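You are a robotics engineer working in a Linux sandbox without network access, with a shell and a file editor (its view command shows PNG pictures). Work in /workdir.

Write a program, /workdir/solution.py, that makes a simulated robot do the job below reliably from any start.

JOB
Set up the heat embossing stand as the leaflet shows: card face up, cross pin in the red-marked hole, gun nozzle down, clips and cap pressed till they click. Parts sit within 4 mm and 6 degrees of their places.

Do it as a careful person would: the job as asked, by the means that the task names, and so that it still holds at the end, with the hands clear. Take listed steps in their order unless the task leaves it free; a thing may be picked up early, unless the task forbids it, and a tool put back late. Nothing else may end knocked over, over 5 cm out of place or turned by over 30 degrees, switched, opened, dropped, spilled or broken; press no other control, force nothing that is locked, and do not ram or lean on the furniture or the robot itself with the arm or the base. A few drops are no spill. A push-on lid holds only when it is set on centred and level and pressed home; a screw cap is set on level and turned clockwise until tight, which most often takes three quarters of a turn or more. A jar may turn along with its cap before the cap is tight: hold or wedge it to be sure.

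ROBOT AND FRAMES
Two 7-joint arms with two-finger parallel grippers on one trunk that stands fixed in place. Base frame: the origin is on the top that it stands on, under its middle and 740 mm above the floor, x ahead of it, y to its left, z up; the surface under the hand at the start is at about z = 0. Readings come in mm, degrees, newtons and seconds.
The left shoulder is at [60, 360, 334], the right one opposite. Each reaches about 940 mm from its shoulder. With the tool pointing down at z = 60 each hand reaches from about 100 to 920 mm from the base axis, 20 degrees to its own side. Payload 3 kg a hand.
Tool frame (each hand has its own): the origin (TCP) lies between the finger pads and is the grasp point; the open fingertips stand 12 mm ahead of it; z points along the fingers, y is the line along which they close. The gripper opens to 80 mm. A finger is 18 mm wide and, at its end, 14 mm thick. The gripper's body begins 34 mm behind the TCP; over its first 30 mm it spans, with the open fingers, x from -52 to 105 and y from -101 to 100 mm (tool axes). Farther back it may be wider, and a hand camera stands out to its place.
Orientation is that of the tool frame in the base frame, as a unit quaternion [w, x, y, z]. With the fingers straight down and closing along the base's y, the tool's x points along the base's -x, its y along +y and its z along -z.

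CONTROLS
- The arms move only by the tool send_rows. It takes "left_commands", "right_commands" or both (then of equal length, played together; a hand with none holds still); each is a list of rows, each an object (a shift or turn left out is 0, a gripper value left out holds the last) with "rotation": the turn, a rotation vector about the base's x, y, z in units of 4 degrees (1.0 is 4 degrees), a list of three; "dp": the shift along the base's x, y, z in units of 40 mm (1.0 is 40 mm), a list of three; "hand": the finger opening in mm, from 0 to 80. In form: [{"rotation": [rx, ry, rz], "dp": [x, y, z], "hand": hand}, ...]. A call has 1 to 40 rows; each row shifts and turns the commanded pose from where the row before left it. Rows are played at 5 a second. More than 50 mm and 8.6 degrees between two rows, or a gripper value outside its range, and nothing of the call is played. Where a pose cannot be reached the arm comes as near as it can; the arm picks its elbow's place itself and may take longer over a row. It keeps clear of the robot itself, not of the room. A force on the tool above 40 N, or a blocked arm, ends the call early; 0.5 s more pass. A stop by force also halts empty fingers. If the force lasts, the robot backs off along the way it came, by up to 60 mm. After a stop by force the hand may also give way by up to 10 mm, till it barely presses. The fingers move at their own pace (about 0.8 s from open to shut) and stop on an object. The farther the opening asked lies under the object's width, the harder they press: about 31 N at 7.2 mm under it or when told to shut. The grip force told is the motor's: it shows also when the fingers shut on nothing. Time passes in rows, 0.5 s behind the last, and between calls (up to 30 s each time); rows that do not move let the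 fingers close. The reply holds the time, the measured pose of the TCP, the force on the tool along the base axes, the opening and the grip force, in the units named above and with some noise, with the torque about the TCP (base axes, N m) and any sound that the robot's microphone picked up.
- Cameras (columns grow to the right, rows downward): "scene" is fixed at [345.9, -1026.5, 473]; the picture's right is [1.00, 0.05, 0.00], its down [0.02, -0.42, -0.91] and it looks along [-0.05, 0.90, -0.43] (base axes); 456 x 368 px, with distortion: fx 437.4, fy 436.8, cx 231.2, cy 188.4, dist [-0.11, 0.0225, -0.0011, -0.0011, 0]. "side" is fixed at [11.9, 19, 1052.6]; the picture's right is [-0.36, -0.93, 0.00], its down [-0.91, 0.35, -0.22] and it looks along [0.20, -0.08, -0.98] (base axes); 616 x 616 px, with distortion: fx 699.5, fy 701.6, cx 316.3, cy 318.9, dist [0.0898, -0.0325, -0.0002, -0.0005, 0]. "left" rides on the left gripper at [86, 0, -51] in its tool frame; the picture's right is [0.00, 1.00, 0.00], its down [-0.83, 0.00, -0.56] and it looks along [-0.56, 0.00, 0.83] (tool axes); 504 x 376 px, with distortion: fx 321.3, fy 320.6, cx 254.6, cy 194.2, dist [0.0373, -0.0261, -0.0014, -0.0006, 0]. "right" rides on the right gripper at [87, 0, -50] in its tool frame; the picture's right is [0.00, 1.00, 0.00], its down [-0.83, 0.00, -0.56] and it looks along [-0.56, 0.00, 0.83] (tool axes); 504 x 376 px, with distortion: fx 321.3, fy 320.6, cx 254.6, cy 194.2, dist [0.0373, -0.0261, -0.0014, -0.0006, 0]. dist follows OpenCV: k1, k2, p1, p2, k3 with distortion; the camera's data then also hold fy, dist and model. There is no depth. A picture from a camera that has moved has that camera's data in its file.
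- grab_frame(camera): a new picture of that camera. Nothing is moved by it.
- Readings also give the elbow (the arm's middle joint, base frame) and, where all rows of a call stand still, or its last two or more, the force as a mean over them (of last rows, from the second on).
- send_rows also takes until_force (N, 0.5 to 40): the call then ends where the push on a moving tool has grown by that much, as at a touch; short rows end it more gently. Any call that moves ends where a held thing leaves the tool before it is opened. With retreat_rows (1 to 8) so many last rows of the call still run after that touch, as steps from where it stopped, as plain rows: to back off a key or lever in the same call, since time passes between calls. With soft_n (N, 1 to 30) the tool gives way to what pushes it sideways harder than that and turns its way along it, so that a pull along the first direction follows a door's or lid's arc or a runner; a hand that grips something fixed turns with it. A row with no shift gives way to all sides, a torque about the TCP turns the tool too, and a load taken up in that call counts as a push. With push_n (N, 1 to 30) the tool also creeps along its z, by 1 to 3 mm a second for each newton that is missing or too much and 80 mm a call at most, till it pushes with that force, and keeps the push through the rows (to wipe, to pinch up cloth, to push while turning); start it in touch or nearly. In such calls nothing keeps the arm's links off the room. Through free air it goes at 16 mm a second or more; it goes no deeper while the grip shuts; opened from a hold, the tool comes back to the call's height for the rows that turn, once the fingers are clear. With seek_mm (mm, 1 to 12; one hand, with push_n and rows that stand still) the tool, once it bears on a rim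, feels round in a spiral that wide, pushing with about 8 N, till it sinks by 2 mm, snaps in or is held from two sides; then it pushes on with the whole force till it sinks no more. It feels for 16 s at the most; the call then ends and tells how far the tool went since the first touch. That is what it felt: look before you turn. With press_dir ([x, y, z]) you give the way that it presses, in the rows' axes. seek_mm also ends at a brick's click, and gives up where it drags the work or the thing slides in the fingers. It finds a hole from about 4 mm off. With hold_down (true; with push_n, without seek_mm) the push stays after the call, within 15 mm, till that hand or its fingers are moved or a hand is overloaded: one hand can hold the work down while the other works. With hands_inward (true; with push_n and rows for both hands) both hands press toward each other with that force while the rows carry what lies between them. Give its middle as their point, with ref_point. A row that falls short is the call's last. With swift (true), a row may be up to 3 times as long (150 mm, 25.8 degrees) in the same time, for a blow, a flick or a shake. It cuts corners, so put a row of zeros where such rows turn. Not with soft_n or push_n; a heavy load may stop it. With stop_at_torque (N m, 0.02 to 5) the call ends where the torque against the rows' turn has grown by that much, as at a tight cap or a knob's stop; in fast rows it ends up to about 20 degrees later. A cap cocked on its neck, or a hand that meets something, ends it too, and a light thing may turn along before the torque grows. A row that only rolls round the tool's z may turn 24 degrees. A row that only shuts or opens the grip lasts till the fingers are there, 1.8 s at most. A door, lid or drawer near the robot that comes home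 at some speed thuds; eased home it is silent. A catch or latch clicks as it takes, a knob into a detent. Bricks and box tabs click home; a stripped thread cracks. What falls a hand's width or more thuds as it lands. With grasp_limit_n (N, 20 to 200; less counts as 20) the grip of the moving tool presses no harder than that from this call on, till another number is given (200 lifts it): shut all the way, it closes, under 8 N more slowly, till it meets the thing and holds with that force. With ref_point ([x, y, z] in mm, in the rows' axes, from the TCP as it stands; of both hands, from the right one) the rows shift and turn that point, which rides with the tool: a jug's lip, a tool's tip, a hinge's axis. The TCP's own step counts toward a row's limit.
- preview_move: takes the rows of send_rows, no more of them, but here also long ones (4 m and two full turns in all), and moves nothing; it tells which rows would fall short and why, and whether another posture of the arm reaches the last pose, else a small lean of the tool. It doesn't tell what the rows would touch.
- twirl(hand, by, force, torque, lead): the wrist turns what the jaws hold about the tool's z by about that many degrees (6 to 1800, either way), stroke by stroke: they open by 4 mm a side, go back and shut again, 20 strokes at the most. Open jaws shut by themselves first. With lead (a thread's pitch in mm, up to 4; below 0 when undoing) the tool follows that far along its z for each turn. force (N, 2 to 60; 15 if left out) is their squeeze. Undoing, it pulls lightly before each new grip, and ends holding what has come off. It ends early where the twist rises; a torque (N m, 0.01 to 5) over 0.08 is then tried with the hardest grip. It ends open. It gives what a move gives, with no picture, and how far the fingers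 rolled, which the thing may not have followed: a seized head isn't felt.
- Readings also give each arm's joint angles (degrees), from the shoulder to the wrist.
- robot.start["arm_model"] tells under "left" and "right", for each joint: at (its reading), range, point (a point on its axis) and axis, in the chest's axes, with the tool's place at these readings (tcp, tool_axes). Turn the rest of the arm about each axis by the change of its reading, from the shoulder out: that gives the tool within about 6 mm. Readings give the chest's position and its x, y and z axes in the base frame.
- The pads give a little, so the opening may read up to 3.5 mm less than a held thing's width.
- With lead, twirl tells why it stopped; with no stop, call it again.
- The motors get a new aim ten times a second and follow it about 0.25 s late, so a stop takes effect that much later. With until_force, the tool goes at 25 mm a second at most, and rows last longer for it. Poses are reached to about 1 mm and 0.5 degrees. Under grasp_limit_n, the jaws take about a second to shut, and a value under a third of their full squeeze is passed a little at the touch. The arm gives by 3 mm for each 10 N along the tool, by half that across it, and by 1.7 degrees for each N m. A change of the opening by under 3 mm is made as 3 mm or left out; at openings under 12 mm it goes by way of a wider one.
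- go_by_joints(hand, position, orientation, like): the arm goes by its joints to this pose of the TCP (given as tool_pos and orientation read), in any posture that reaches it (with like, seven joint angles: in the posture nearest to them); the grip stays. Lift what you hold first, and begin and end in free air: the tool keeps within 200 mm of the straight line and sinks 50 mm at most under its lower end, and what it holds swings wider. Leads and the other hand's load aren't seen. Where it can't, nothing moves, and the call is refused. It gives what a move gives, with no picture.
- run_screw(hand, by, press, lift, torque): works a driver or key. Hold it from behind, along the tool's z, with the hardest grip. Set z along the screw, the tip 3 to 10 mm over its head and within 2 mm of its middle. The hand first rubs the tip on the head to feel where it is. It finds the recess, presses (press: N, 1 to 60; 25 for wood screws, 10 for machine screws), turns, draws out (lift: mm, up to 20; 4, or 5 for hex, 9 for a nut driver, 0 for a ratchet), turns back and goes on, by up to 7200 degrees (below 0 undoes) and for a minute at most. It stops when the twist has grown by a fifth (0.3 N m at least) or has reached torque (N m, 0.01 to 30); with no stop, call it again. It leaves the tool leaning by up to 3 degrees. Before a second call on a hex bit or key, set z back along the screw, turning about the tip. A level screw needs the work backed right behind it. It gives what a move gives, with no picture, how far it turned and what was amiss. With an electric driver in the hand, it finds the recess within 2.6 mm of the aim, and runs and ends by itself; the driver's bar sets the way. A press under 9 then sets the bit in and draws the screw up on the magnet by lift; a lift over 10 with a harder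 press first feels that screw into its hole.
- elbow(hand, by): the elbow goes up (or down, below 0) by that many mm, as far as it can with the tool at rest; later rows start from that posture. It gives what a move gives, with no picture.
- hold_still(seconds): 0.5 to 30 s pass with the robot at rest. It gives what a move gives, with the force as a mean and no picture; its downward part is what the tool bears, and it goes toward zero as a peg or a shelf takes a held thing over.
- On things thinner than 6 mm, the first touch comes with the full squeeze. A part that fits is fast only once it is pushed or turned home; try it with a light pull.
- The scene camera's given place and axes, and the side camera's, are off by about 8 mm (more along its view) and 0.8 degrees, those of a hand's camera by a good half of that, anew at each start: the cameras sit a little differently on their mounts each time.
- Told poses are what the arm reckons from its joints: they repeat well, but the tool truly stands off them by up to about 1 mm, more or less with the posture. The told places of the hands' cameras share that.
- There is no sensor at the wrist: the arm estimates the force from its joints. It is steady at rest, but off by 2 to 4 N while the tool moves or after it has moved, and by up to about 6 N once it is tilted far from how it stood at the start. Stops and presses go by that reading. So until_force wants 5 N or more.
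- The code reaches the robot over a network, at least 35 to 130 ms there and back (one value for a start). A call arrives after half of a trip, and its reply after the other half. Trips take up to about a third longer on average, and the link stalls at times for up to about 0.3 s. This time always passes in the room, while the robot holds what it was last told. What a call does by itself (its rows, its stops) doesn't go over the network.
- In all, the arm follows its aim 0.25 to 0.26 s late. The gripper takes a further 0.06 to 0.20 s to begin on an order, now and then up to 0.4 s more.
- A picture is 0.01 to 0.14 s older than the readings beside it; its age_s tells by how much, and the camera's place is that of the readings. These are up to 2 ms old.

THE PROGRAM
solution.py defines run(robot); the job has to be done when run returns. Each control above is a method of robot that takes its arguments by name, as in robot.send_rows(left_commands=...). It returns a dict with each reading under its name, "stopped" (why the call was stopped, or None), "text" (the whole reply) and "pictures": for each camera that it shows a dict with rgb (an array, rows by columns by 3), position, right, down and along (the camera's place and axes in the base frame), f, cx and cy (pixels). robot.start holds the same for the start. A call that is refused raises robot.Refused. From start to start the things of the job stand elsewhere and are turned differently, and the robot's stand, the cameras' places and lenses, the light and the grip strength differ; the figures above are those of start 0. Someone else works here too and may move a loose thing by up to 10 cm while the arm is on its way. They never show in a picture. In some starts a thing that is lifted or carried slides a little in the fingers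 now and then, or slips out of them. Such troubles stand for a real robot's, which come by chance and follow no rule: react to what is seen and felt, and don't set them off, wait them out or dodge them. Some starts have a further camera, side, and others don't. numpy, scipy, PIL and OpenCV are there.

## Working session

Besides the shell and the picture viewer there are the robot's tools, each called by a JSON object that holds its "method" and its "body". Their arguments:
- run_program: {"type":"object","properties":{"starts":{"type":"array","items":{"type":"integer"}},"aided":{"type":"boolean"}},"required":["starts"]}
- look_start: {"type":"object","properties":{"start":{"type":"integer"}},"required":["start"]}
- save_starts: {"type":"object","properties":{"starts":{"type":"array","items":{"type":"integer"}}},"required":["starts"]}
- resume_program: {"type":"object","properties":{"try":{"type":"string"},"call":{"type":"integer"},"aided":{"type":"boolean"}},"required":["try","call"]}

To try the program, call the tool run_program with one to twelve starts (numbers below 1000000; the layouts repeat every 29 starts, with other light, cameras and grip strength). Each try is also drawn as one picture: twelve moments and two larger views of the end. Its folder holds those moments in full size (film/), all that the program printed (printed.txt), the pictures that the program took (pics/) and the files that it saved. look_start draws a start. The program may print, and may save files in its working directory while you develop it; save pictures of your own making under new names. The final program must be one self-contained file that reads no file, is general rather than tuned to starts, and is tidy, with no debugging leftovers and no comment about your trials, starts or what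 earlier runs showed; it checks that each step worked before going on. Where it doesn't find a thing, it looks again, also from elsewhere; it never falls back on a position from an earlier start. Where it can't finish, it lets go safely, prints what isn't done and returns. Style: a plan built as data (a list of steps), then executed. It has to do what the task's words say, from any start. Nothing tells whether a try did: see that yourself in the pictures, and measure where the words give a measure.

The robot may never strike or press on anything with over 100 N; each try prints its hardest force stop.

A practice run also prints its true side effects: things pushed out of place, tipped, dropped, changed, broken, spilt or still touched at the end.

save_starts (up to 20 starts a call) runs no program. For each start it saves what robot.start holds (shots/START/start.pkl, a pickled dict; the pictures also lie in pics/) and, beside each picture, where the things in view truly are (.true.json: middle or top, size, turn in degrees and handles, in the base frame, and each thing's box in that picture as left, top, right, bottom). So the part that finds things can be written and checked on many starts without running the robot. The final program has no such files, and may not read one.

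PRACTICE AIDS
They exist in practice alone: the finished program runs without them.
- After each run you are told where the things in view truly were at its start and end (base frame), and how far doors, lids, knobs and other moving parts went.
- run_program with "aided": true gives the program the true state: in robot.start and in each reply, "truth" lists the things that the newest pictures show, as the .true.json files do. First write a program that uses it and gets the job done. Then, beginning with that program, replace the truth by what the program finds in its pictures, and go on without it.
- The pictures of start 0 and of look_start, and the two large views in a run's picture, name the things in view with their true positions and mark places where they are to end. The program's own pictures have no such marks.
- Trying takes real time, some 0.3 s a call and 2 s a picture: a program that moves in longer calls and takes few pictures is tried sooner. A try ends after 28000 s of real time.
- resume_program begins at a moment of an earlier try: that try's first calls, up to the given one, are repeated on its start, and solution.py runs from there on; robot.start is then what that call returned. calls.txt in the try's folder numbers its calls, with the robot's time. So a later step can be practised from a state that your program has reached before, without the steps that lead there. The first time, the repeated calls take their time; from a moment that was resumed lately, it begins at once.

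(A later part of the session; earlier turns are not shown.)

```bash
cd /workdir; cat src/h_skills.py src/i_plan.py
```

```text
# ---------------------------------------------------------------- getting about and looking

OVERVIEW = {"left": [(400, 290, 20), (400, 60, 20), (240, 100, 34), (260, 300, 34)],
            "right": [(400, -400, 20), (400, -170, 20), (240, -70, 34), (260, -270, 34)]}
NOOKS = np.array([(20, -150, 20), (20, 150, 20)])


def go(scene, arm, pose, opening=None):
    """Bring a hand and its load to a pose by the first route that the arm can follow."""
    load = (arm.load, arm.load.in_hand) if arm.load else ()
    for path in routes(scene, arm, arm.pose, pose, max(arm.gap, opening or 0), *load):
        if arm.reaches(path, scene.surroundings(arm.load)):
            arm.follow(path, opening)
            return arm.raise_elbow()
    raise Trouble(f"the {arm.name} hand has no free path")


def park(scene, arm):
    if not near(arm.pose, arm.parking, 30, 20):
        go(scene, arm, arm.parking)
        arm.untwist()


def make_way(scene, arm):
    for other in scene.arms:
        if other is not arm:
            park(scene, other)


def travel(scene, arm, pose, opening=None):
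    """Go to a pose with the other arm out of the way."""
    make_way(scene, arm)
    go(scene, arm, pose, opening)


def look_from(scene, arm, pose):
    travel(scene, arm, pose, 80)
    return arm.look()


def overview(scene):
    """Pictures of the whole worktop from above."""
    return [look_from(scene, arm, arm.aimed([x, y, 400], 0, tilt, 0))
            for arm in scene.arms for x, y, tilt in OVERVIEW[arm.name]]


def look_round(scene, point, length=260, count=2):
    """Pictures of a point from well different sides."""
    ways = list(itertools.product(range(0, 360, 30), (5, 20, 35)))
    tools = np.array([[arm.aimed(point, heading, tilt, length) for heading, tilt in ways] for arm in scene.arms])
    costs = np.array([awkwardness(arm.side, poses) + 0.5 * near(arm.pose, arm.parking, 30, 20)
                      + np.where(room(poses, *hand_points(80), scene.obstacles()).min(1) > 18, 0, np.inf)
                      for arm, poses in zip(scene.arms, tools)])
    rays = (tools @ CAMERA)[..., :3, 2]
    views = []
    while len(views) < count and np.isfinite(costs.min()):
        index = np.unravel_index(np.argmin(costs), costs.shape)
        costs[index] = np.inf
        with suppress(Trouble):
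            views.append(look_from(scene, scene.arms[index[0]], tools[index]))
            costs += 3 * np.exp(-np.square(angle(rays, rays[index]) / 25))
    return views


def survey(scene):
    """Calibrate the hand cameras and find everything."""
    views = overview(scene)
    for arm in scene.arms:
        find_fingers(finger_view([view for view in views if view.mount is arm.mount]))
    middle = likely_places(BASE, 0, np.arange(0, 360, 4), views, count=1)[0].middle
    for arm in scene.arms[::-1]:
        views += [look_from(scene, arm, arm.aimed(middle, heading * arm.side, tilt, 330))
                  for heading, tilt in ((-50, 10), (50, 20))]
    scene.find_stand(views)
    for part in scene.parts.values():
        scene.find_at_start(part, views)
    for part in scene.parts.values():
        if part.lost:
            with suppress(Trouble):
                relocate(scene, part)
    return views


def inspect(scene):
    """Look the stand over from three sides; a part that has left its place counts as loose again."""
    views = look_round(scene, scene.base.body.middle + 50 * Z, 340, 3)
    scene.track(views)
    for part in [part for part in scene.parts.values() if part.place]:
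        if not (scene.confirm(part, views) and part.place.holds(part)):
            with suppress(Trouble):
                look_closer(scene, part)
            if part.lost or not part.place.holds(part):
                print(f"The {part.name} has left its place.")
                part.place = None


def relocate(scene, part, place=None):
    """Look for a part round the point where it was last and on its way into its place; then everywhere."""
    def look_near(spot, guesses=()):
        views = look_round(scene, spot, 340, 3)
        scene.track(views)
        scene.find(part, views, (spot[:2] - 160, np.minimum(spot[:2] + 160, scene.region[1])), guesses)

    part.lost = True
    guesses = [Body(part.kind.shape, shift(-depth * place.direction) @ place.goal)
               for depth in range(0, place.travel, 14)] if place else []
    if part.body:
        look_near(part.body.middle, guesses + [part.body])
    if part.lost:
        scene.find(part, overview(scene), scene.region, guesses)
    for spot in NOOKS:
        if part.lost:
            look_near(spot)
    if part.lost:
        raise Trouble(f"the {part.name} was not found")


# ---------------------------------------------------------------- taking and placing

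NUDGES = np.array([(0, 0), (0, 0), (0, 1), (0, -1), (1, 0), (-1, 0), (0, 2), (0, -2), (1, 1), (-1, -1), (1, -1), (-1, 1)])


def opening_for(leg):
    return min(80, leg.grip.width + 30)


def feasible(scene, part, leg):
    """Whether the arm can go through with a leg; the end that it cannot reach is shunned from now on."""
    arm, before = leg.arm, backed(leg.taking, STAND_OFF)
    hover = shift(-leg.place.travel * leg.place.direction) @ leg.leaving
    make_way(scene, arm)
    path = []
    for ways, ends in ((routes(scene, arm, arm.pose, before, opening_for(leg)), [leg.taking]),
                       (routes(scene, arm, leg.taking, hover, leg.grip.width, part, leg.grip.in_hand),
                        [leg.leaving, backed(leg.leaving, STAND_OFF)])):
        longer = (path + way + through([way[-1], *ends]) for way in ways)
        path = next((each for each in longer if arm.reaches(each, scene.surroundings(part))), None)
        if not path:
            arm.shunned.append(ends[0])
            return False
    return True


def make_room(scene, part, place):
    """Move aside one of the fewest parts that keep the hands from this one; a pot may even leave its ring for it."""
    points = np.vstack([part.body.points, carry(place.goal, part.kind.shape.skin[0])])
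    gaps = {other: other.body.gap(points).min() for other in scene.parts.values()
            if not (other.lost or other is part) and (not other.place or other.kind.shape in POTS.values())}
    blockers = sorted((other for other in gaps if gaps[other] < 100), key=lambda other: (not other.place, -gaps[other]))
    if blockers and best_leg(scene.without(blockers), part, place):
        for other in blockers:
            fewer = [each for each in blockers if each is not other]
            if fewer and best_leg(scene.without(fewer), part, place):
                blockers = fewer
        for other in blockers[::-1]:
            for spot in free_places(scene, other):
                leg = best_leg(scene, other, spot)
                if leg and leg.place is spot:
                    print(f"Moving the {other.name} aside to get at the {part.name}.")
                    return move(scene, other, spot)
    raise Trouble(f"no grip on the {part.name} leaves the hand enough room")


def approach(scene, part, place):
    """Plan a leg and look at the part from just before the grip, till plan and picture agree."""
    looked, looks, doubted = None, 0, []
    for _ in range(24):
        leg = best_leg(scene, part, place, 0.7 * looks)
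        if not leg:
            make_room(scene, part, place)
            looked = None
            continue
        arm, before = leg.arm, backed(leg.taking, STAND_OFF)
        if not feasible(scene, part, leg):
            continue
        if looked is arm and near(arm.pose, before, 12, 12):
            return leg
        travel(scene, arm, before, opening_for(leg))
        looked, looks, view = arm, looks + 1, arm.look()
        if not scene.refine(part, view):
            part.lost = True
            raise Trouble(f"the {part.name} is not where it was")
        for other in scene.missing(view, part):
            if other not in doubted:
                print(f"The {other.name} seems to have been moved.")
                looked, doubted = None, doubted + [other]
                relocate(scene, other)
    raise Trouble(f"no arm reaches the {part.name} and its place")


def take(scene, part, leg):
    """Grip a part; at a thin one the fingertips dig on till they are below it or touch what it lies on."""
    arm, kind, width = leg.arm, part.kind, leg.grip.width
    opening, aim = min(80, width + PLAY_TO_TAKE), backed(leg.taking, -kind.dig)
    arm.follow(line(arm.pose, backed(leg.taking, STAND_OFF)) * 2, opening)
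    for rest, step in ((5, 5), (0, 2), (0, 2)):
        if not near(arm.pose, aim, 0.7, 0.7):
            arm.feel(backed(aim, rest), step)
    if not near(arm.pose, leg.taking, 2 + kind.dig, 2):
        raise Trouble(f"the hand touched something on its way to the {part.name}")
    arm.shut(kind.squeeze)
    for _ in range(3):
        if kind.dig and arm.gap > width + 0.4:
            arm.open(opening)
            arm.send(arm.rows([backed(arm.pose, 0.9)]) + [{}])
            arm.shut(kind.squeeze)
    if not width - 4 < arm.gap < width + 2.5:
        raise Trouble(f"the fingers shut to {arm.gap:.0f} mm, which does not fit the {part.name}")
    held = inverse(arm.pose) @ leg.taking
    centred = shift(-held[1, 3] * Y) @ turn(swing(held[:3, 1], Y), held[:3, 3]) @ held
    arm.load, arm.span = part, width
    part.in_hand, part.views, part.place, part.clicked = centred @ leg.grip.in_hand, [], None, False


def feel_home(arm, home, place):
    """Go on toward the tool's pose at the place while there is headway; tell how far short it ends."""
    direction, before = place.direction, np.inf
    across = unit(np.cross(direction, [0.9, 0.1, 0.1]))
    for _ in range(10):
        left = (home[:3, 3] - arm.pose[:3, 3]) @ direction
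        arm.feel(shift((left + place.beyond) * direction) @ arm.pose, force=7 if np.isinf(before) else 10)
        short = (home[:3, 3] - arm.pose[:3, 3]) @ direction
        if short < place.slack or short > before - 1:
            break
        before = short
        arm.wiggle(np.c_[across, np.cross(direction, across), direction])
    return short


def put(scene, part, leg):
    """Bring the part to its place and feel it home, with small nudges while it is held up short."""
    arm, place, clicks = leg.arm, leg.place, leg.arm.clicks
    spin = inverse(place.goal) @ leg.leaving @ leg.grip.in_hand
    tip = np.ptp(part.kind.shape.bounds, axis=0) / 2 * place.way

    def tool_at(depth, nudge=(0, 0)):
        return shift(depth * place.direction) @ place.goal @ shift([*nudge, 0]) @ spin @ inverse(part.in_hand)

    def draw_back():
        depth = (arm.pose[:3, 3] - tool_at(0)[:3, 3]) @ place.direction
        arm.follow(line(arm.pose, shift(-(depth + place.travel) * place.direction) @ arm.pose, 8))

    scene.follow_load(arm)
    if place.on_way(part):
        if place.bears:
            feel_home(arm, tool_at(0), place)
            return let_go(scene, arm)
        draw_back()
    travel(scene, arm, tool_at(-place.travel))
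    for nudge in NUDGES * place.stride:
        view = arm.look()
        scene.measure_load(arm, view)
        if place.host:
            scene.track([view])
        if not near(tool_at(0), leg.leaving, 40, 30):
            raise Trouble(f"the {part.name} has slid too far in the fingers")
        arm.settle(tool_at(-place.travel, nudge), carry(part.in_hand, part.kind.shape.middle + tip))
        short = feel_home(arm, tool_at(0, nudge), place)
        if short < place.slack:
            break
        draw_back()
    else:
        raise Trouble(f"the {part.name} is held up {short:.0f} mm short of its place")
    if place.preload:
        arm.send(arm.rows(line(arm.pose, tool_at(place.preload - max(short - 1, 0), nudge), 1.5)) + [{}])
    if place.clicks and arm.clicks == clicks:
        arm.press(place.direction)
    part.clicked = arm.clicks > clicks
    let_go(scene, arm)


def let_go(scene, arm):
    """Open the fingers a little and draw them off."""
    if arm.load:
        scene.follow_load(arm)
    arm.open(arm.gap + PLAY_TO_LEAVE + 1)
    arm.follow(line(arm.pose, backed(arm.pose, STAND_OFF), 10))


def put_back(scene, part, leg):
    """Return a part to where it was taken from; failing that, lower it till it touches something."""
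    arm = leg.arm
    try:
        put(scene, part, replace(leg, leaving=leg.taking, place=resting_place(leg.taking @ leg.grip.in_hand)))
    except Trouble:
        if arm.load:
            arm.feel(shift(-arm.pose[2, 3] * Z) @ arm.pose)
        let_go(scene, arm)


def move(scene, part, place):
    """Carry a part one leg toward its place and look where it has come to rest."""
    leg = approach(scene, part, place)
    try:
        take(scene, part, leg)
        put(scene, part, leg)
    except Trouble:
        leg.arm.shunned += [leg.taking, leg.leaving]
        if leg.arm.load:
            put_back(scene, part, leg)
        else:
            let_go(scene, leg.arm)
        raise
    check(scene, part, leg.place, leg.arm.look())


def check(scene, part, place, view):
    """Measure a part that has been set down; if it does not show in its place, look from other sides too."""
    scene.track([view])
    if not (scene.confirm(part, [view]) and (place.holds(part) or not place.host)):
        look_closer(scene, part)


def look_closer(scene, part):
    """Measure a part together with the stand from close by; search for it if it does not show there."""
    views = look_round(scene, part.body.middle, 240 + part.kind.shape.radius / 2)
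    scene.track(views)
    if not scene.confirm(part, views):
        relocate(scene, part)


def press_home(scene, part, place):
    """Press on top of a part with the shut fingers."""
    top = part.kind.shape.bounds[1][2] + FINGERTIP
    tools = np.array([part.body.pose @ shift(top * Z) @ turn(heading * Z) @ DOWN for heading in ROUND])
    costs = np.array([awkwardness(arm.side, tools) for arm in scene.arms]) + crowding(tools, 0, scene.obstacles(part))
    if np.isinf(costs.min()):
        raise Trouble(f"there is no room to press the {part.name}")
    index = np.unravel_index(np.argmin(costs), costs.shape)
    arm, tool = scene.arms[index[0]], tools[index[1]]
    travel(scene, arm, backed(tool, STAND_OFF))
    arm.shut()
    arm.feel(backed(tool, -4), 3)
    clicks = arm.clicks
    for step in (1.0, 2.5, 4.0):
        if arm.clicks == clicks:
            arm.press(place.direction, step)
    part.clicked = arm.clicks > clicks
    arm.follow(line(arm.pose, backed(tool, STAND_OFF), 10), 50)
    check(scene, part, place, arm.look())
# ---------------------------------------------------------------- the job

TRIES = 8


@dataclass
class Step:
    text: str
    part: Part
    place: Place


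def ring_colours(base, views):
    """The powder that belongs in each ring."""
    band = tube(37.5, 21.8, 21.8).outline(0, 4)[0]

    def share(ring, powder):
        points = carry(base.pose, band + [*ring, 0])
        return sum(paint_share(view, points, np.full(len(points), powder)) @ view.sees(points) for view in views)

    return max(itertools.permutations(POWDERS), key=lambda order: sum(map(share, RINGS, order)))


def hanging(hole):
    """The gun's pose on the base once its weight has taken up the play of column, holder and ring."""
    column = shift([*SOCKET, PLATE]) @ turn(-1.8 * Y, 15 * Z)
    holder = column @ shift((hole + 2.5) * Z) @ turn(-1.8 * Y, 16 * Z)
    return holder @ shift([0.8 - HOLDER_REACH, 0, 15.8]) @ turn(-1.1 * Y) @ shift(-44 * Z)


def make_plan(scene, views):
    """The steps of the leaflet, in its order."""
    parts, base = scene.parts, scene.base
    column, holder = parts["column"], parts["holder"]
    if column.lost:
        raise Trouble("the column was not found")
    hole = max(HOLES, key=lambda height: red_band(column.body, column.views, height))
    return [
        Step("lay the tile in its seat", parts["tile"], Place(base, shift([*SEAT, PLATE]), 12)),
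        Step("lay the card face up on the tile", parts["card"], Place(base, shift([*SEAT, PLATE + 8]), 12, slack=5.5)),
        *(Step(f"press the {name} on its stud", parts[name], Place(base, shift([*stud, 25]), 13, clicks=True, slack=5))
          for name, stud in zip(("first clip", "second clip"), STUDS)),
        *(Step(f"stand the {powder} pot in its ring", parts[powder + " pot"], Place(base, shift([*ring, PLATE]), 14))
          for powder, ring in zip(ring_colours(base.body, views), RINGS)),
        Step("stand the column in its socket", column, Place(base, shift([*SOCKET, PLATE]), 35, leeway=(6, 3.5))),
        Step("push the pin through the red-marked hole", parts["pin"],
             Place(column, shift([0, -33, hole]) @ turn(-90 * X), 62, (0, 0, 1), bears=True, beyond=0.6, stride=2,
                   leeway=(8, 2.6))),
        Step("lower the holder down the column onto the pin", holder,
             Place(column, shift([0, 0, hole + 2.5]), 72, leeway=(6, 4))),
        Step("press the cap on the column", parts["cap"],
             Place(column, shift([0, 0, 150]), 14, clicks=True, slack=5, leeway=(6, 3.5))),
        Step("hang the gun nozzle down in the holder's ring", parts["gun"],
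             Place(base, hanging(hole), 52, slack=10, beyond=1, preload=3, leeway=(7, 5)))]


def perform(scene, step):
    """Work on a step till a picture shows the part in its place and, where it should, it has clicked."""
    part, place = step.part, step.place
    doubtful = False
    for _ in range(TRIES):
        try:
            if part.lost:
                relocate(scene, part, place)
            elif doubtful:
                look_closer(scene, part)
            doubtful = False
            if not place.holds(part):
                move(scene, part, place)
            elif place.clicks and not part.clicked:
                press_home(scene, part, place)
            if place.holds(part) and (part.clicked or not place.clicks):
                part.place = place
        except Trouble as trouble:
            print(f"Trying again, as {trouble}.")
            doubtful = True
        if part.place:
            if part.kind.play:
                scene.take_up_play(part, part.views)
            return
    raise Trouble(f"the {part.name} could not be brought to its place")


def execute(scene, plan):
    """Do the steps in their order, look the result over, and redo what has come undone."""
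    for _ in range(2 * len(plan)):
        if all(step.part.place for step in plan):
            inspect(scene)
        undone = [step for step in plan if not step.part.place]
        if not undone:
            return
        perform(scene, undone[0])
    raise Trouble("parts keep leaving their places")


def run(robot):
    scene, plan = Scene(robot), []
    try:
        plan = make_plan(scene, survey(scene))
        execute(scene, plan)
        print("The stand is set up.")
    except Trouble as trouble:
        print(f"Stopping, as {trouble}.")
        print("Not done:", "; ".join(step.text for step in plan if not step.part.place) or "everything")
    for arm in scene.arms:
        try:
            park(scene, arm)
        except Trouble as trouble:
            print(f"Not parked, as {trouble}.")
```

```bash
cd /workdir; cat src/b_shapes.py src/g_planning.py
```

```text
# ---------------------------------------------------------------- the kit

PLATE = 14
RINGS = [(-50, -86), (0, -86), (50, -86)]
SEAT = (-28, 35)
STUDS = [(-28, -18), (-28, 88)]
SOCKET = (48, 35)
HOLES = [62, 87, 112]
POWDERS = ["gold", "copper", "silver"]
HOLDER_REACH = 76

BASE = Shape(
    [box(149.6, 229.2, 0, PLATE, "slate", bevel=0.8),
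     box(32.6, 32.6, PLATE, 43, "slate", at=SOCKET, bore=20.8, edges="top side")]
    + [tube(42, PLATE, 21.8, at=ring, bore=33) for ring in RINGS]
    + [prism for stud in STUDS for prism in (
        box(39.7, 15.7, PLATE, 19, at=stud, edges="top"),
        tube(16, 19, 25, at=stud, edges="top"),
        tube(5.8, 25, 32, at=stud, edges="top"))]
    + [box(3, 12, PLATE, 17, at=(SEAT[0] + x, SEAT[1] + y), edges="top")
       for x in (-30.6, 30.6) for y in (-36, 36)])
TILE = Shape([box(56, 88, 0, 8, "white", bevel=0.8)])
CARD = Shape([box(54, 80, 0, 3, "black")], [hexagon((0, y, 3), radius) for y in (-9, 9) for radius in (15.75, 17.05)])
CLIP = Shape([tube(34.2, 0, 3, "red", bevel=0.6), tube(18, 3, 18, "red", bevel=2.2, edges="top side")])
POTS = {powder: Shape([tube(32, 0, 27, powder, bevel=1.2, edges="foot side"),
                       tube(34.2, 27, 37.4, "white", bevel=0.8),
                       tube(26.8, 37, 37.6, powder, edges="top")]) for powder in POWDERS}
COLUMN = Shape([box(19.8, 19.8, 0, 150, "steel"), tube(8, 150, 157.6, "steel", edges="top side")])
PIN = Shape([tube(18, 0, 16, "orange", bevel=0.95), tube(5.6, 16, 53, "steel", edges="side"),
             tube(5.6, 53, 56, top=2, edges="top")])
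HOLDER = Shape([box(30.5, 30.5, 0, 32, "black", bore=20.6),
                box(36, 13.5, 0, 15.8, "black", at=(-32.5, 0), edges="top foot"),
                tube(54, 0, 15.8, "black", at=(-HOLDER_REACH, 0), bore=37.8)])
CAP = Shape([tube(28, 0, 8, "black", bevel=1.2, edges="foot"), tube(28, 2, 16, "black", bevel=3, edges="top side")])
GUN = Shape([tube(19, 0, 26, "steel", top=33.5, edges="foot side"),
             tube(37, 26, 44, "teal", edges="foot side"), tube(46, 44, 150, "teal"),
             tube(46, 150, 190, "black", bevel=7, edges="top side")])
BOARD = Shape([box(330, 780, 0, 9, "purple", edges="top")])
LEAFLET_FOOT = Shape([box(15, 420, 0, 1, "wood", at=(-7.5, 0)), box(15, 420, 0, 1, "white", at=(7.5, 0))])
LEAFLET = Shape([box(315, 440, -60, 4, at=(150, 0))])
LEAFLET_SLOPE = 61

BLOCK = Shape([box(37, 37, 0, 22, "wood", bore=22)])
CHOCKS = Shape([box(6, 28, 0, 3, at=(11, 0)), box(10, 22, 0, 6.5, at=(44, 0))])
RAILS = Shape([box(150, 56, 0, 7, at=(115, 0))])
RIBS = Shape([box(46, 72, 0, 6)])

# ---------------------------------------------------------------- how the parts are gripped

DOWN = turn(180 * Y)
ROUND = range(0, 360, 10)


@dataclass(eq=False)
class Grip:
    """A tool pose in a part's frame, the part's width between the fingers there, and what it costs."""
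    pose: np.ndarray
    width: float
    cost: float

    @cached_property
    def in_hand(self):
        return inverse(self.pose)


def across(width, points, tilts, backs=(0,), headings=(0,), cost=0):
    """Grips that close across a part's z, tilted from it and drawn back; earlier entries of a list are better."""
    return [Grip(shift(point) @ turn(heading * Z) @ turn(tilt * Y) @ DOWN @ shift(-back * Z), width,
                 cost + 0.25 * first + 0.3 * second + 0.015 * abs(abs(tilt) - tilts[0]))
            for first, point in enumerate(points) for second, back in enumerate(backs)
            for tilt in tilts for heading in headings]


def end_to_end(length, backs=(0,)):
    """Grips that close on the two ends of a round part."""
    return [Grip(shift(length / 2 * Z) @ turn(roll * X) @ shift(-back * Z), length, 1 + 0.3 * rank)
            for rank, back in enumerate(backs) for roll in (90, -90)]


def both_ways(*tilts):
    return [sign * tilt for tilt in tilts for sign in (1, -1)[:1 + (tilt != 0)]]


def on_axis(*heights):
    return [(0, 0, height) for height in heights]


@dataclass(eq=False)
class Kind:
    """A sort of part.

    It is laid out at one of its leans, perhaps on a rest, and looks the same after any of its spins.
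    Dropped, it may also lie at one of its falls; let go at one of its tips, it settles upright.
    Its spare grips serve where the usual ones do not. In the stand it may have play and sag.
    """
    shape: Shape
    leans: tuple
    grips: list
    spares: list = ()
    spins: tuple = (0,)
    falls: tuple = ()
    tips: tuple = ()
    squeeze: float = 200
    dig: float = 0
    rest: Shape = None
    play: tuple = None
    sags: tuple = (0,)

    @property
    def lies(self):
        return self.leans + self.falls


SQUARE = range(0, 360, 90)
SIDEWAYS = both_ways(90, 78, 102, 66, 114, 54, 126)
KINDS = {
    "gun": Kind(
        GUN, (90,), across(46, on_axis(105, 115, 95), both_ways(*range(90, 54, -5)), (0, 3)),
        across(46, on_axis(80, 135, 60, 160), SIDEWAYS, (0, 6)), ROUND, rest=RAILS),
    "holder": Kind(
        HOLDER, (0,), across(13.5, [(-31, 0, z) for z in (15, 17, 19)], both_ways(*range(0, 46, 5)), (0,), (0, 180)),
        across(30.5, on_axis(28, 35), both_ways(0, 15, 30, 45), (0,), SQUARE)
        + across(54, [(-HOLDER_REACH, 0, z) for z in (16, 20)], both_ways(0, 20, 40), (0,), range(0, 360, 20)),
        play=(0.5, 0.5, 0.5, 0.7, 1.5, 2)),
    "card": Kind(
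        CARD, (0,), [grip for tilt, back in ((0, 0), (12, 1.7), (24, 2.8)) for grip in across(
            54, [(0, y, 13.1) for y in both_ways(0, 12, 23, 33)], both_ways(tilt), (back,), (90, 270), tilt / 25)],
        squeeze=20, dig=2.6, rest=RIBS),
    "tile": Kind(
        TILE, (0,), across(56, [(0, y, 13.7) for y in both_ways(0, 10, 18, 27, 34)], both_ways(*range(0, 49, 8)),
                           (0, 1, 2, 3.5), (90, 270)), spins=(0, 180)),
    "column": Kind(
        COLUMN, (0, 90), across(20, on_axis(136), both_ways(*range(0, 91, 10)), (0,), SQUARE),
        across(20, on_axis(136, 110, 80, 50, 20), SIDEWAYS + both_ways(44), (4, 7), SQUARE),
        rest=BLOCK, play=(0.6, 0.6, 0.01, 0.01, 0.01, 1.5), sags=(0, 0.6, 1.2, 1.8, 2.4)),
    "pin": Kind(
        PIN, (90,), across(18, on_axis(8, 6), [130, 137, 123, 116, 90, -90], (5, 6.5, 8, 9.5)),
        across(18, on_axis(8, 3, 13), SIDEWAYS, (7, 10)) + across(5.6, on_axis(27, 37, 47), SIDEWAYS, (4, 6), cost=1)
        + end_to_end(56, (4, 6)), range(0, 360, 5), (0,), rest=CHOCKS),
    "clip": Kind(
        CLIP, (0,), across(18, on_axis(17, 19, 21), both_ways(*range(0, 61, 10))),
        across(18, on_axis(15, 13), both_ways(*range(0, 70, 4)), (5, 8))
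        + across(34, on_axis(1.5), both_ways(*range(60, 181, 10)), (2, 6), cost=1), ROUND, (120, 180), (30, 48)),
    **{powder + " pot": Kind(
        POTS[powder], (0, 88), across(34, on_axis(31), both_ways(*range(0, 85, 6))),
        across(32, on_axis(14, 7), SIDEWAYS + both_ways(138, 150), (0, 6)) + end_to_end(37.6, (0, 8)),
        ROUND, (180,)) for powder in POWDERS},
    "cap": Kind(
        CAP, (0,), across(28, on_axis(14.5, 16.5, 18.5), both_ways(*range(0, 61, 10))),
        across(28, on_axis(10, 13), both_ways(*range(0, 70, 4)), (6, 9))
        + across(28, on_axis(5), both_ways(*range(70, 181, 10)), (3, 7)), ROUND, (90, 180), (30,))}

# ---------------------------------------------------------------- the robot and its room

SIDES = {"left": 1, "right": -1}
SHOULDER = np.array([60, 360, 334])
PARKED_JOINTS = [0, 0, 0, 100, 0, 80, 0]
CAMERA = shift([86, 0, -50]) @ turn(-34.2 * Y) @ turn(90 * Z)
FINGERTIP = 12
FOREARM = np.array([145, 110, 80, 60])
PAD_CORNER = np.array([9.0, 9.35, 10.0])


def fingers(gap):
    """Both fingers in the tool frame."""
    return Shape([box(length, width, low, high, at=(0, side * (gap / 2 + out)))
                  for side in (1, -1) for length, width, out, low, high in (
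                      (18, 14, 7, -7, FINGERTIP), (19, 13, 13.5, -20, -7), (21, 16, 18, -36, -20))])


PALM = Shape([box(48, 204, -60, -35), box(66, 204, -110, -60), box(28, 34, -86, -46, at=(-39, 0)),
              box(38, 28, -88, -48, at=(89, 0)), box(40, 20, -115, -74, at=(52, 0))])
WRIST = tube(110, -270, -110)
TABLE, *WALLS = [Body(Shape([prism]), np.eye(4)) for prism in (
    box(3000, 3000, -500, 0), box(1000, 3000, 0, 1000, at=(1245, 0)), box(3000, 1000, 0, 1000, at=(0, 1095)))]
TRUNK = [Body(Shape([prism]), np.eye(4)) for prism in (
    tube(108, 0, 76), box(164, 62, 76, 102, at=(-9, 0)), box(122, 52, 102, 1000, at=(-50, 0)),
    *(tube(204, 0, 420, at=SHOULDER[:2] * [1, side]) for side in SIDES.values()))]


@cache
def hand_points(gap):
    """Points on the hand in the tool frame, and the room that each one needs."""
    tips = np.vstack([points for prism in fingers(gap).prisms for points in (prism.skin(7), prism.corners)])
    palm = np.vstack([prism.skin(14) for prism in PALM.prisms])
    palm, wrist = palm[(palm[:, 2] > -90) & (PALM.gap(palm) > -1)], WRIST.skin(30)
    return (np.vstack([tips, palm, wrist]),
            np.r_[np.interp(tips[:, 2], (-20, FINGERTIP), (3, 1)), [6] * len(palm), [12] * len(wrist)])

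# ---------------------------------------------------------------- planning grips and paths

STAND_OFF = 45
PLAY_TO_TAKE, PLAY_TO_LEAVE = 12, 8
BERTH = 8
HEADROOM = 14
MIDDLE = 370
REGRIP = 6
TIGHT = 20


@dataclass(eq=False)
class Place:
    """Where a part goes: its pose on a host, and from how far it goes there along which of its own axes.

    The hand aims beyond the pose and is content within the slack; it then presses on by the preload, or till
    the part clicks. The leeway says how far off the part may be measured, across its way and along it.
    A part that bears others is never drawn out again.
    """
    host: Part
    pose: np.ndarray
    travel: float = 15
    way: tuple = (0, 0, -1)
    clicks: bool = False
    bears: bool = False
    slack: float = 1.8
    beyond: float = 2
    preload: float = 0
    stride: float = 1.5
    leeway: tuple = (3.2, 3.2)

    @property
    def goal(self):
        return self.host.body.pose @ self.pose if self.host else self.pose

    @property
    def direction(self):
        return self.goal[:3, :3] @ self.way

    def offset(self, part):
        """How far the part's middle is off, across the way and along it."""
        off = carry(inverse(self.goal), part.body.middle) - part.kind.shape.middle
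        return np.linalg.norm(np.cross(off, self.way)), off @ self.way

    def holds(self, part):
        """Whether the part, as last measured, sits here."""
        off = inverse(self.goal) @ part.body.pose
        spin = np.degrees(np.arctan2(off[1, 0], off[0, 0]))
        return (all(np.abs(self.offset(part)) < self.leeway) and angle(off[:3, 2], Z) < 2 + self.leeway[0]
                and np.abs((spin - np.array(part.kind.spins) + 180) % 360 - 180).min() < 5.1)

    def on_way(self, part):
        """Whether the part is somewhere on the last straight stretch to this place."""
        aside, along = self.offset(part)
        return aside < 8 and -self.travel < along < 10


def resting_place(pose):
    return Place(None, pose, way=tuple(-pose[2, :3]))


@dataclass(eq=False)
class Leg:
    """One grip on a part: the arm, the tool's pose where it takes the part, and where it leaves it."""
    arm: Arm
    taking: np.ndarray
    leaving: np.ndarray
    grip: Grip
    place: Place


def room(tools, points, needs, obstacles, enough=20):
    """For each tool pose, the room to spare round each point that rides on the tool, up to enough."""
    spots = carry(np.reshape(tools, (-1, 4, 4)), points).reshape(-1, 3)
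    reach = enough + needs.max()
    gaps = np.full(len(spots), reach, float)
    for body in obstacles:
        close = body.close(spots, reach)
        if len(close):
            gaps[close] = np.minimum(gaps[close], body.gap(spots[close]))
    return gaps.reshape(-1, len(points)) - needs


def crowding(tools, gap, obstacles, weight=1):
    """For each tool pose, a cost for the hand's nearness to obstacles: steep where tight, endless near a touch."""
    points, needs = hand_points(round(gap))
    costs = np.full(len(tools), np.inf)
    likely = np.flatnonzero(room(tools, points[::23], 0.3 * needs[::23], obstacles, 1).min(1) >= 0)
    for some in np.array_split(likely, len(likely) // 100 + 1):
        spare = room(tools[some], points, needs, obstacles, 8)
        costs[some] = (weight * strain(spare[:, needs > 2].min(1).clip(0), 8, -1)
                       + 8 * np.sqrt(strain((-spare / needs).max(1), 0, 0.7)))
    return costs


def kinship(tools, other):
    """One for tool poses that equal the other, fading within some 20 degrees or 60 mm."""
    return np.exp(-np.square((tools - other) / [0.5, 0.5, 0.5, 60]).sum((-1, -2)))


def stances(scene, part, grips, pose, play, lead, loyalty=0):
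    """For each arm and grip, the cost of the best tool pose at the part in this pose, and that tool pose.

    The hand must have room there, on its way off along the fingers, and where it is led in from; it should
    keep a wider berth of loose parts. Loyalty is the rebate for a pose that the hand already stands before.
    """
    spins = np.array([turn(spin * Z) for spin in part.kind.spins])
    tools = pose @ spins @ np.array([grip.pose for grip in grips])[:, None]
    widths = np.array([[grip.width] for grip in grips])
    costs = np.array([awkwardness(arm.side, tools) for arm in scene.arms])
    for cost, arm in zip(costs, scene.arms):
        cost -= loyalty * kinship(tools, backed(arm.pose, -STAND_OFF))
        for failed in arm.shunned:
            cost += 3 * kinship(tools, failed) + 15 * kinship(tools, failed) ** 25
    around = scene.obstacles(part)
    everything = around + [Body(part.kind.shape, pose)]
    checks = [(tools, play, everything, 1, np.inf),
              (backed(tools, STAND_OFF / 2), play, everything, 0, np.inf),
              (backed(tools, STAND_OFF), play, everything, 0, np.inf),
              (shift(lead) @ tools, play, around, 0.3, np.inf),
              (tools, play + BERTH, [other.body for other in scene.loose(part)], 0, 2.5)]
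    for width, (moved, opening, obstacles, weight, most) in itertools.product(np.unique(widths), checks):
        usable = np.isfinite(costs).any(0) & (widths == width)
        costs[:, usable] += np.minimum(crowding(moved[usable], width + opening, obstacles, weight), most)
    return costs.min(2), tools[np.arange(len(tools)), np.argmin(costs, 2)]


def free_places(scene, part):
    """Ways to set a part down on the two emptiest spots of the board."""
    low, high = BOARD.bounds
    spots = carry(scene.board.pose, patch(np.arange(low[0] + 50, high[0] - 40, 15),
                                          np.arange(low[1] + 50, high[1] - 40, 15), [high[2]]))
    things = [body for body in scene.obstacles(part) if body not in (TABLE, scene.board)]
    space = np.min([body.gap(spots + 8 * Z) for body in things], 0).clip(0, 130)
    space += 0.25 * np.minimum(spots[:, 0], 330) - 0.05 * np.abs(spots[:, 1])
    places = []
    for _ in range(2):
        spot = spots[np.argmax(space)]
        space[distance(spots, spot) < 150] = -np.inf
        for lean in [lean for lean in part.kind.lies + part.kind.tips if lean < 180]:
            for yaw in range(0, 360, 360 if lean == 0 and len(part.kind.spins) > 2 else 45):
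                pose = shift(spot) @ turn(yaw * Z) @ turn(lean * Y) @ shift(-part.kind.shape.middle)
                body = set_on([scene.board], Body(part.kind.shape, pose))
                if min(thing.gap(body.points).min() for thing in things) > 10:
                    places.append(resting_place(body.pose))
    return places


def best_leg(scene, part, place, loyalty=0, spares=()):
    """The next grip that brings a part toward its place, by way of free spots if need be; None if there is none."""
    grips = [*part.kind.grips, *spares]

    def leaving(place):
        return stances(scene, part, grips, place.goal, PLAY_TO_LEAVE, -place.travel * place.direction)

    def joint(a, b):
        return a[0] + b[0] + [grip.cost for grip in grips]

    start, end = stances(scene, part, grips, part.body.pose, PLAY_TO_TAKE, 20 * Z, loyalty), leaving(place)
    options = [(joint(start, end), end, place)]
    if options[0][0].min() > REGRIP + start[0].min():
        spots = {spot: leaving(spot) for spot in free_places(scene, part)}
        last = {spot: joint(there, end).min() + REGRIP for spot, there in spots.items()}
        for spot, there in spots.items():
            rest = min([last[spot]] + [joint(there, spots[other]).min() + REGRIP + last[other] for other in spots])
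            options.append((joint(start, there) + rest, there, spot))
    costs, there, place_next = min(options, key=lambda option: option[0].min())
    if costs.min() > TIGHT and part.kind.spares and not spares:
        return best_leg(scene, part, place, loyalty, part.kind.spares)
    if np.isinf(costs.min()):
        return None
    index = np.unravel_index(np.argmin(costs), costs.shape)
    return Leg(scene.arms[index[0]], start[1][index], there[1][index], grips[index[1]], place_next)


def upright(tool):
    return turn(swing(tool[:3, 2], -Z), tool[:3, 3]) @ tool


def through(poses, length=45):
    return [pose for a, b in zip(poses, poses[1:]) for pose in line(a, b, length)]


def crossing(side, start, end, pull, erect):
    """Poses from start to end, pulled toward the middle of the worktop and with the hand erect if asked."""
    poses = sweep(side, start, end)
    if erect:
        poses = line(start, upright(start)) + sweep(side, upright(start), upright(end)) + line(upright(end), end)
    shares = pull * np.sin(np.pi * np.arange(1, len(poses) + 1) / len(poses))
    return [shift(share * (MIDDLE - carry(pose, -110 * Z)[0]) * X) @ pose for share, pose in zip(shares, poses)]


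def routes(scene, arm, start, end, gap, part=None, in_hand=None):
    """Paths up, across and down, each as low as the things on the way allow, the straighter ones first."""
    hand = points, needs = hand_points(round(gap))
    if part:
        load = carry(in_hand, part.kind.shape.skin[0])
        points, needs = np.vstack([points, load]), np.r_[needs, [3] * len(load)]
    obstacles, things = scene.obstacles(part), scene.things(part)
    direct = line(start, end, 8, 3)
    if len(direct) < 4 and room(direct, points, needs, obstacles).min() >= 0:
        yield line(start, end)
    least = min(0, room([start, end], *hand, obstacles).min()) - 1.5
    for erect, pull in itertools.product((False, True), (0, 0.5, 1)):
        for height in np.arange(min(start[2, 3], end[2, 3]), 500, 20):
            up, over = (shift(max(height - pose[2, 3], 0) * Z) @ pose for pose in (start, end))
            across = [up] + crossing(arm.side, up, over, pull, erect)
            if room(across, points, needs, things).min() < HEADROOM:
                continue
            probes = through(across, 16)
            if (room(probes, points, needs, things).min() >= HEADROOM
                    and room(probes, points, needs, TRUNK + scene.walls).min() >= least):
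                if room(line(start, up, 8) + line(over, end, 8), *hand, obstacles).min() >= least:
                    yield through([start] + across + [end])
                break
```

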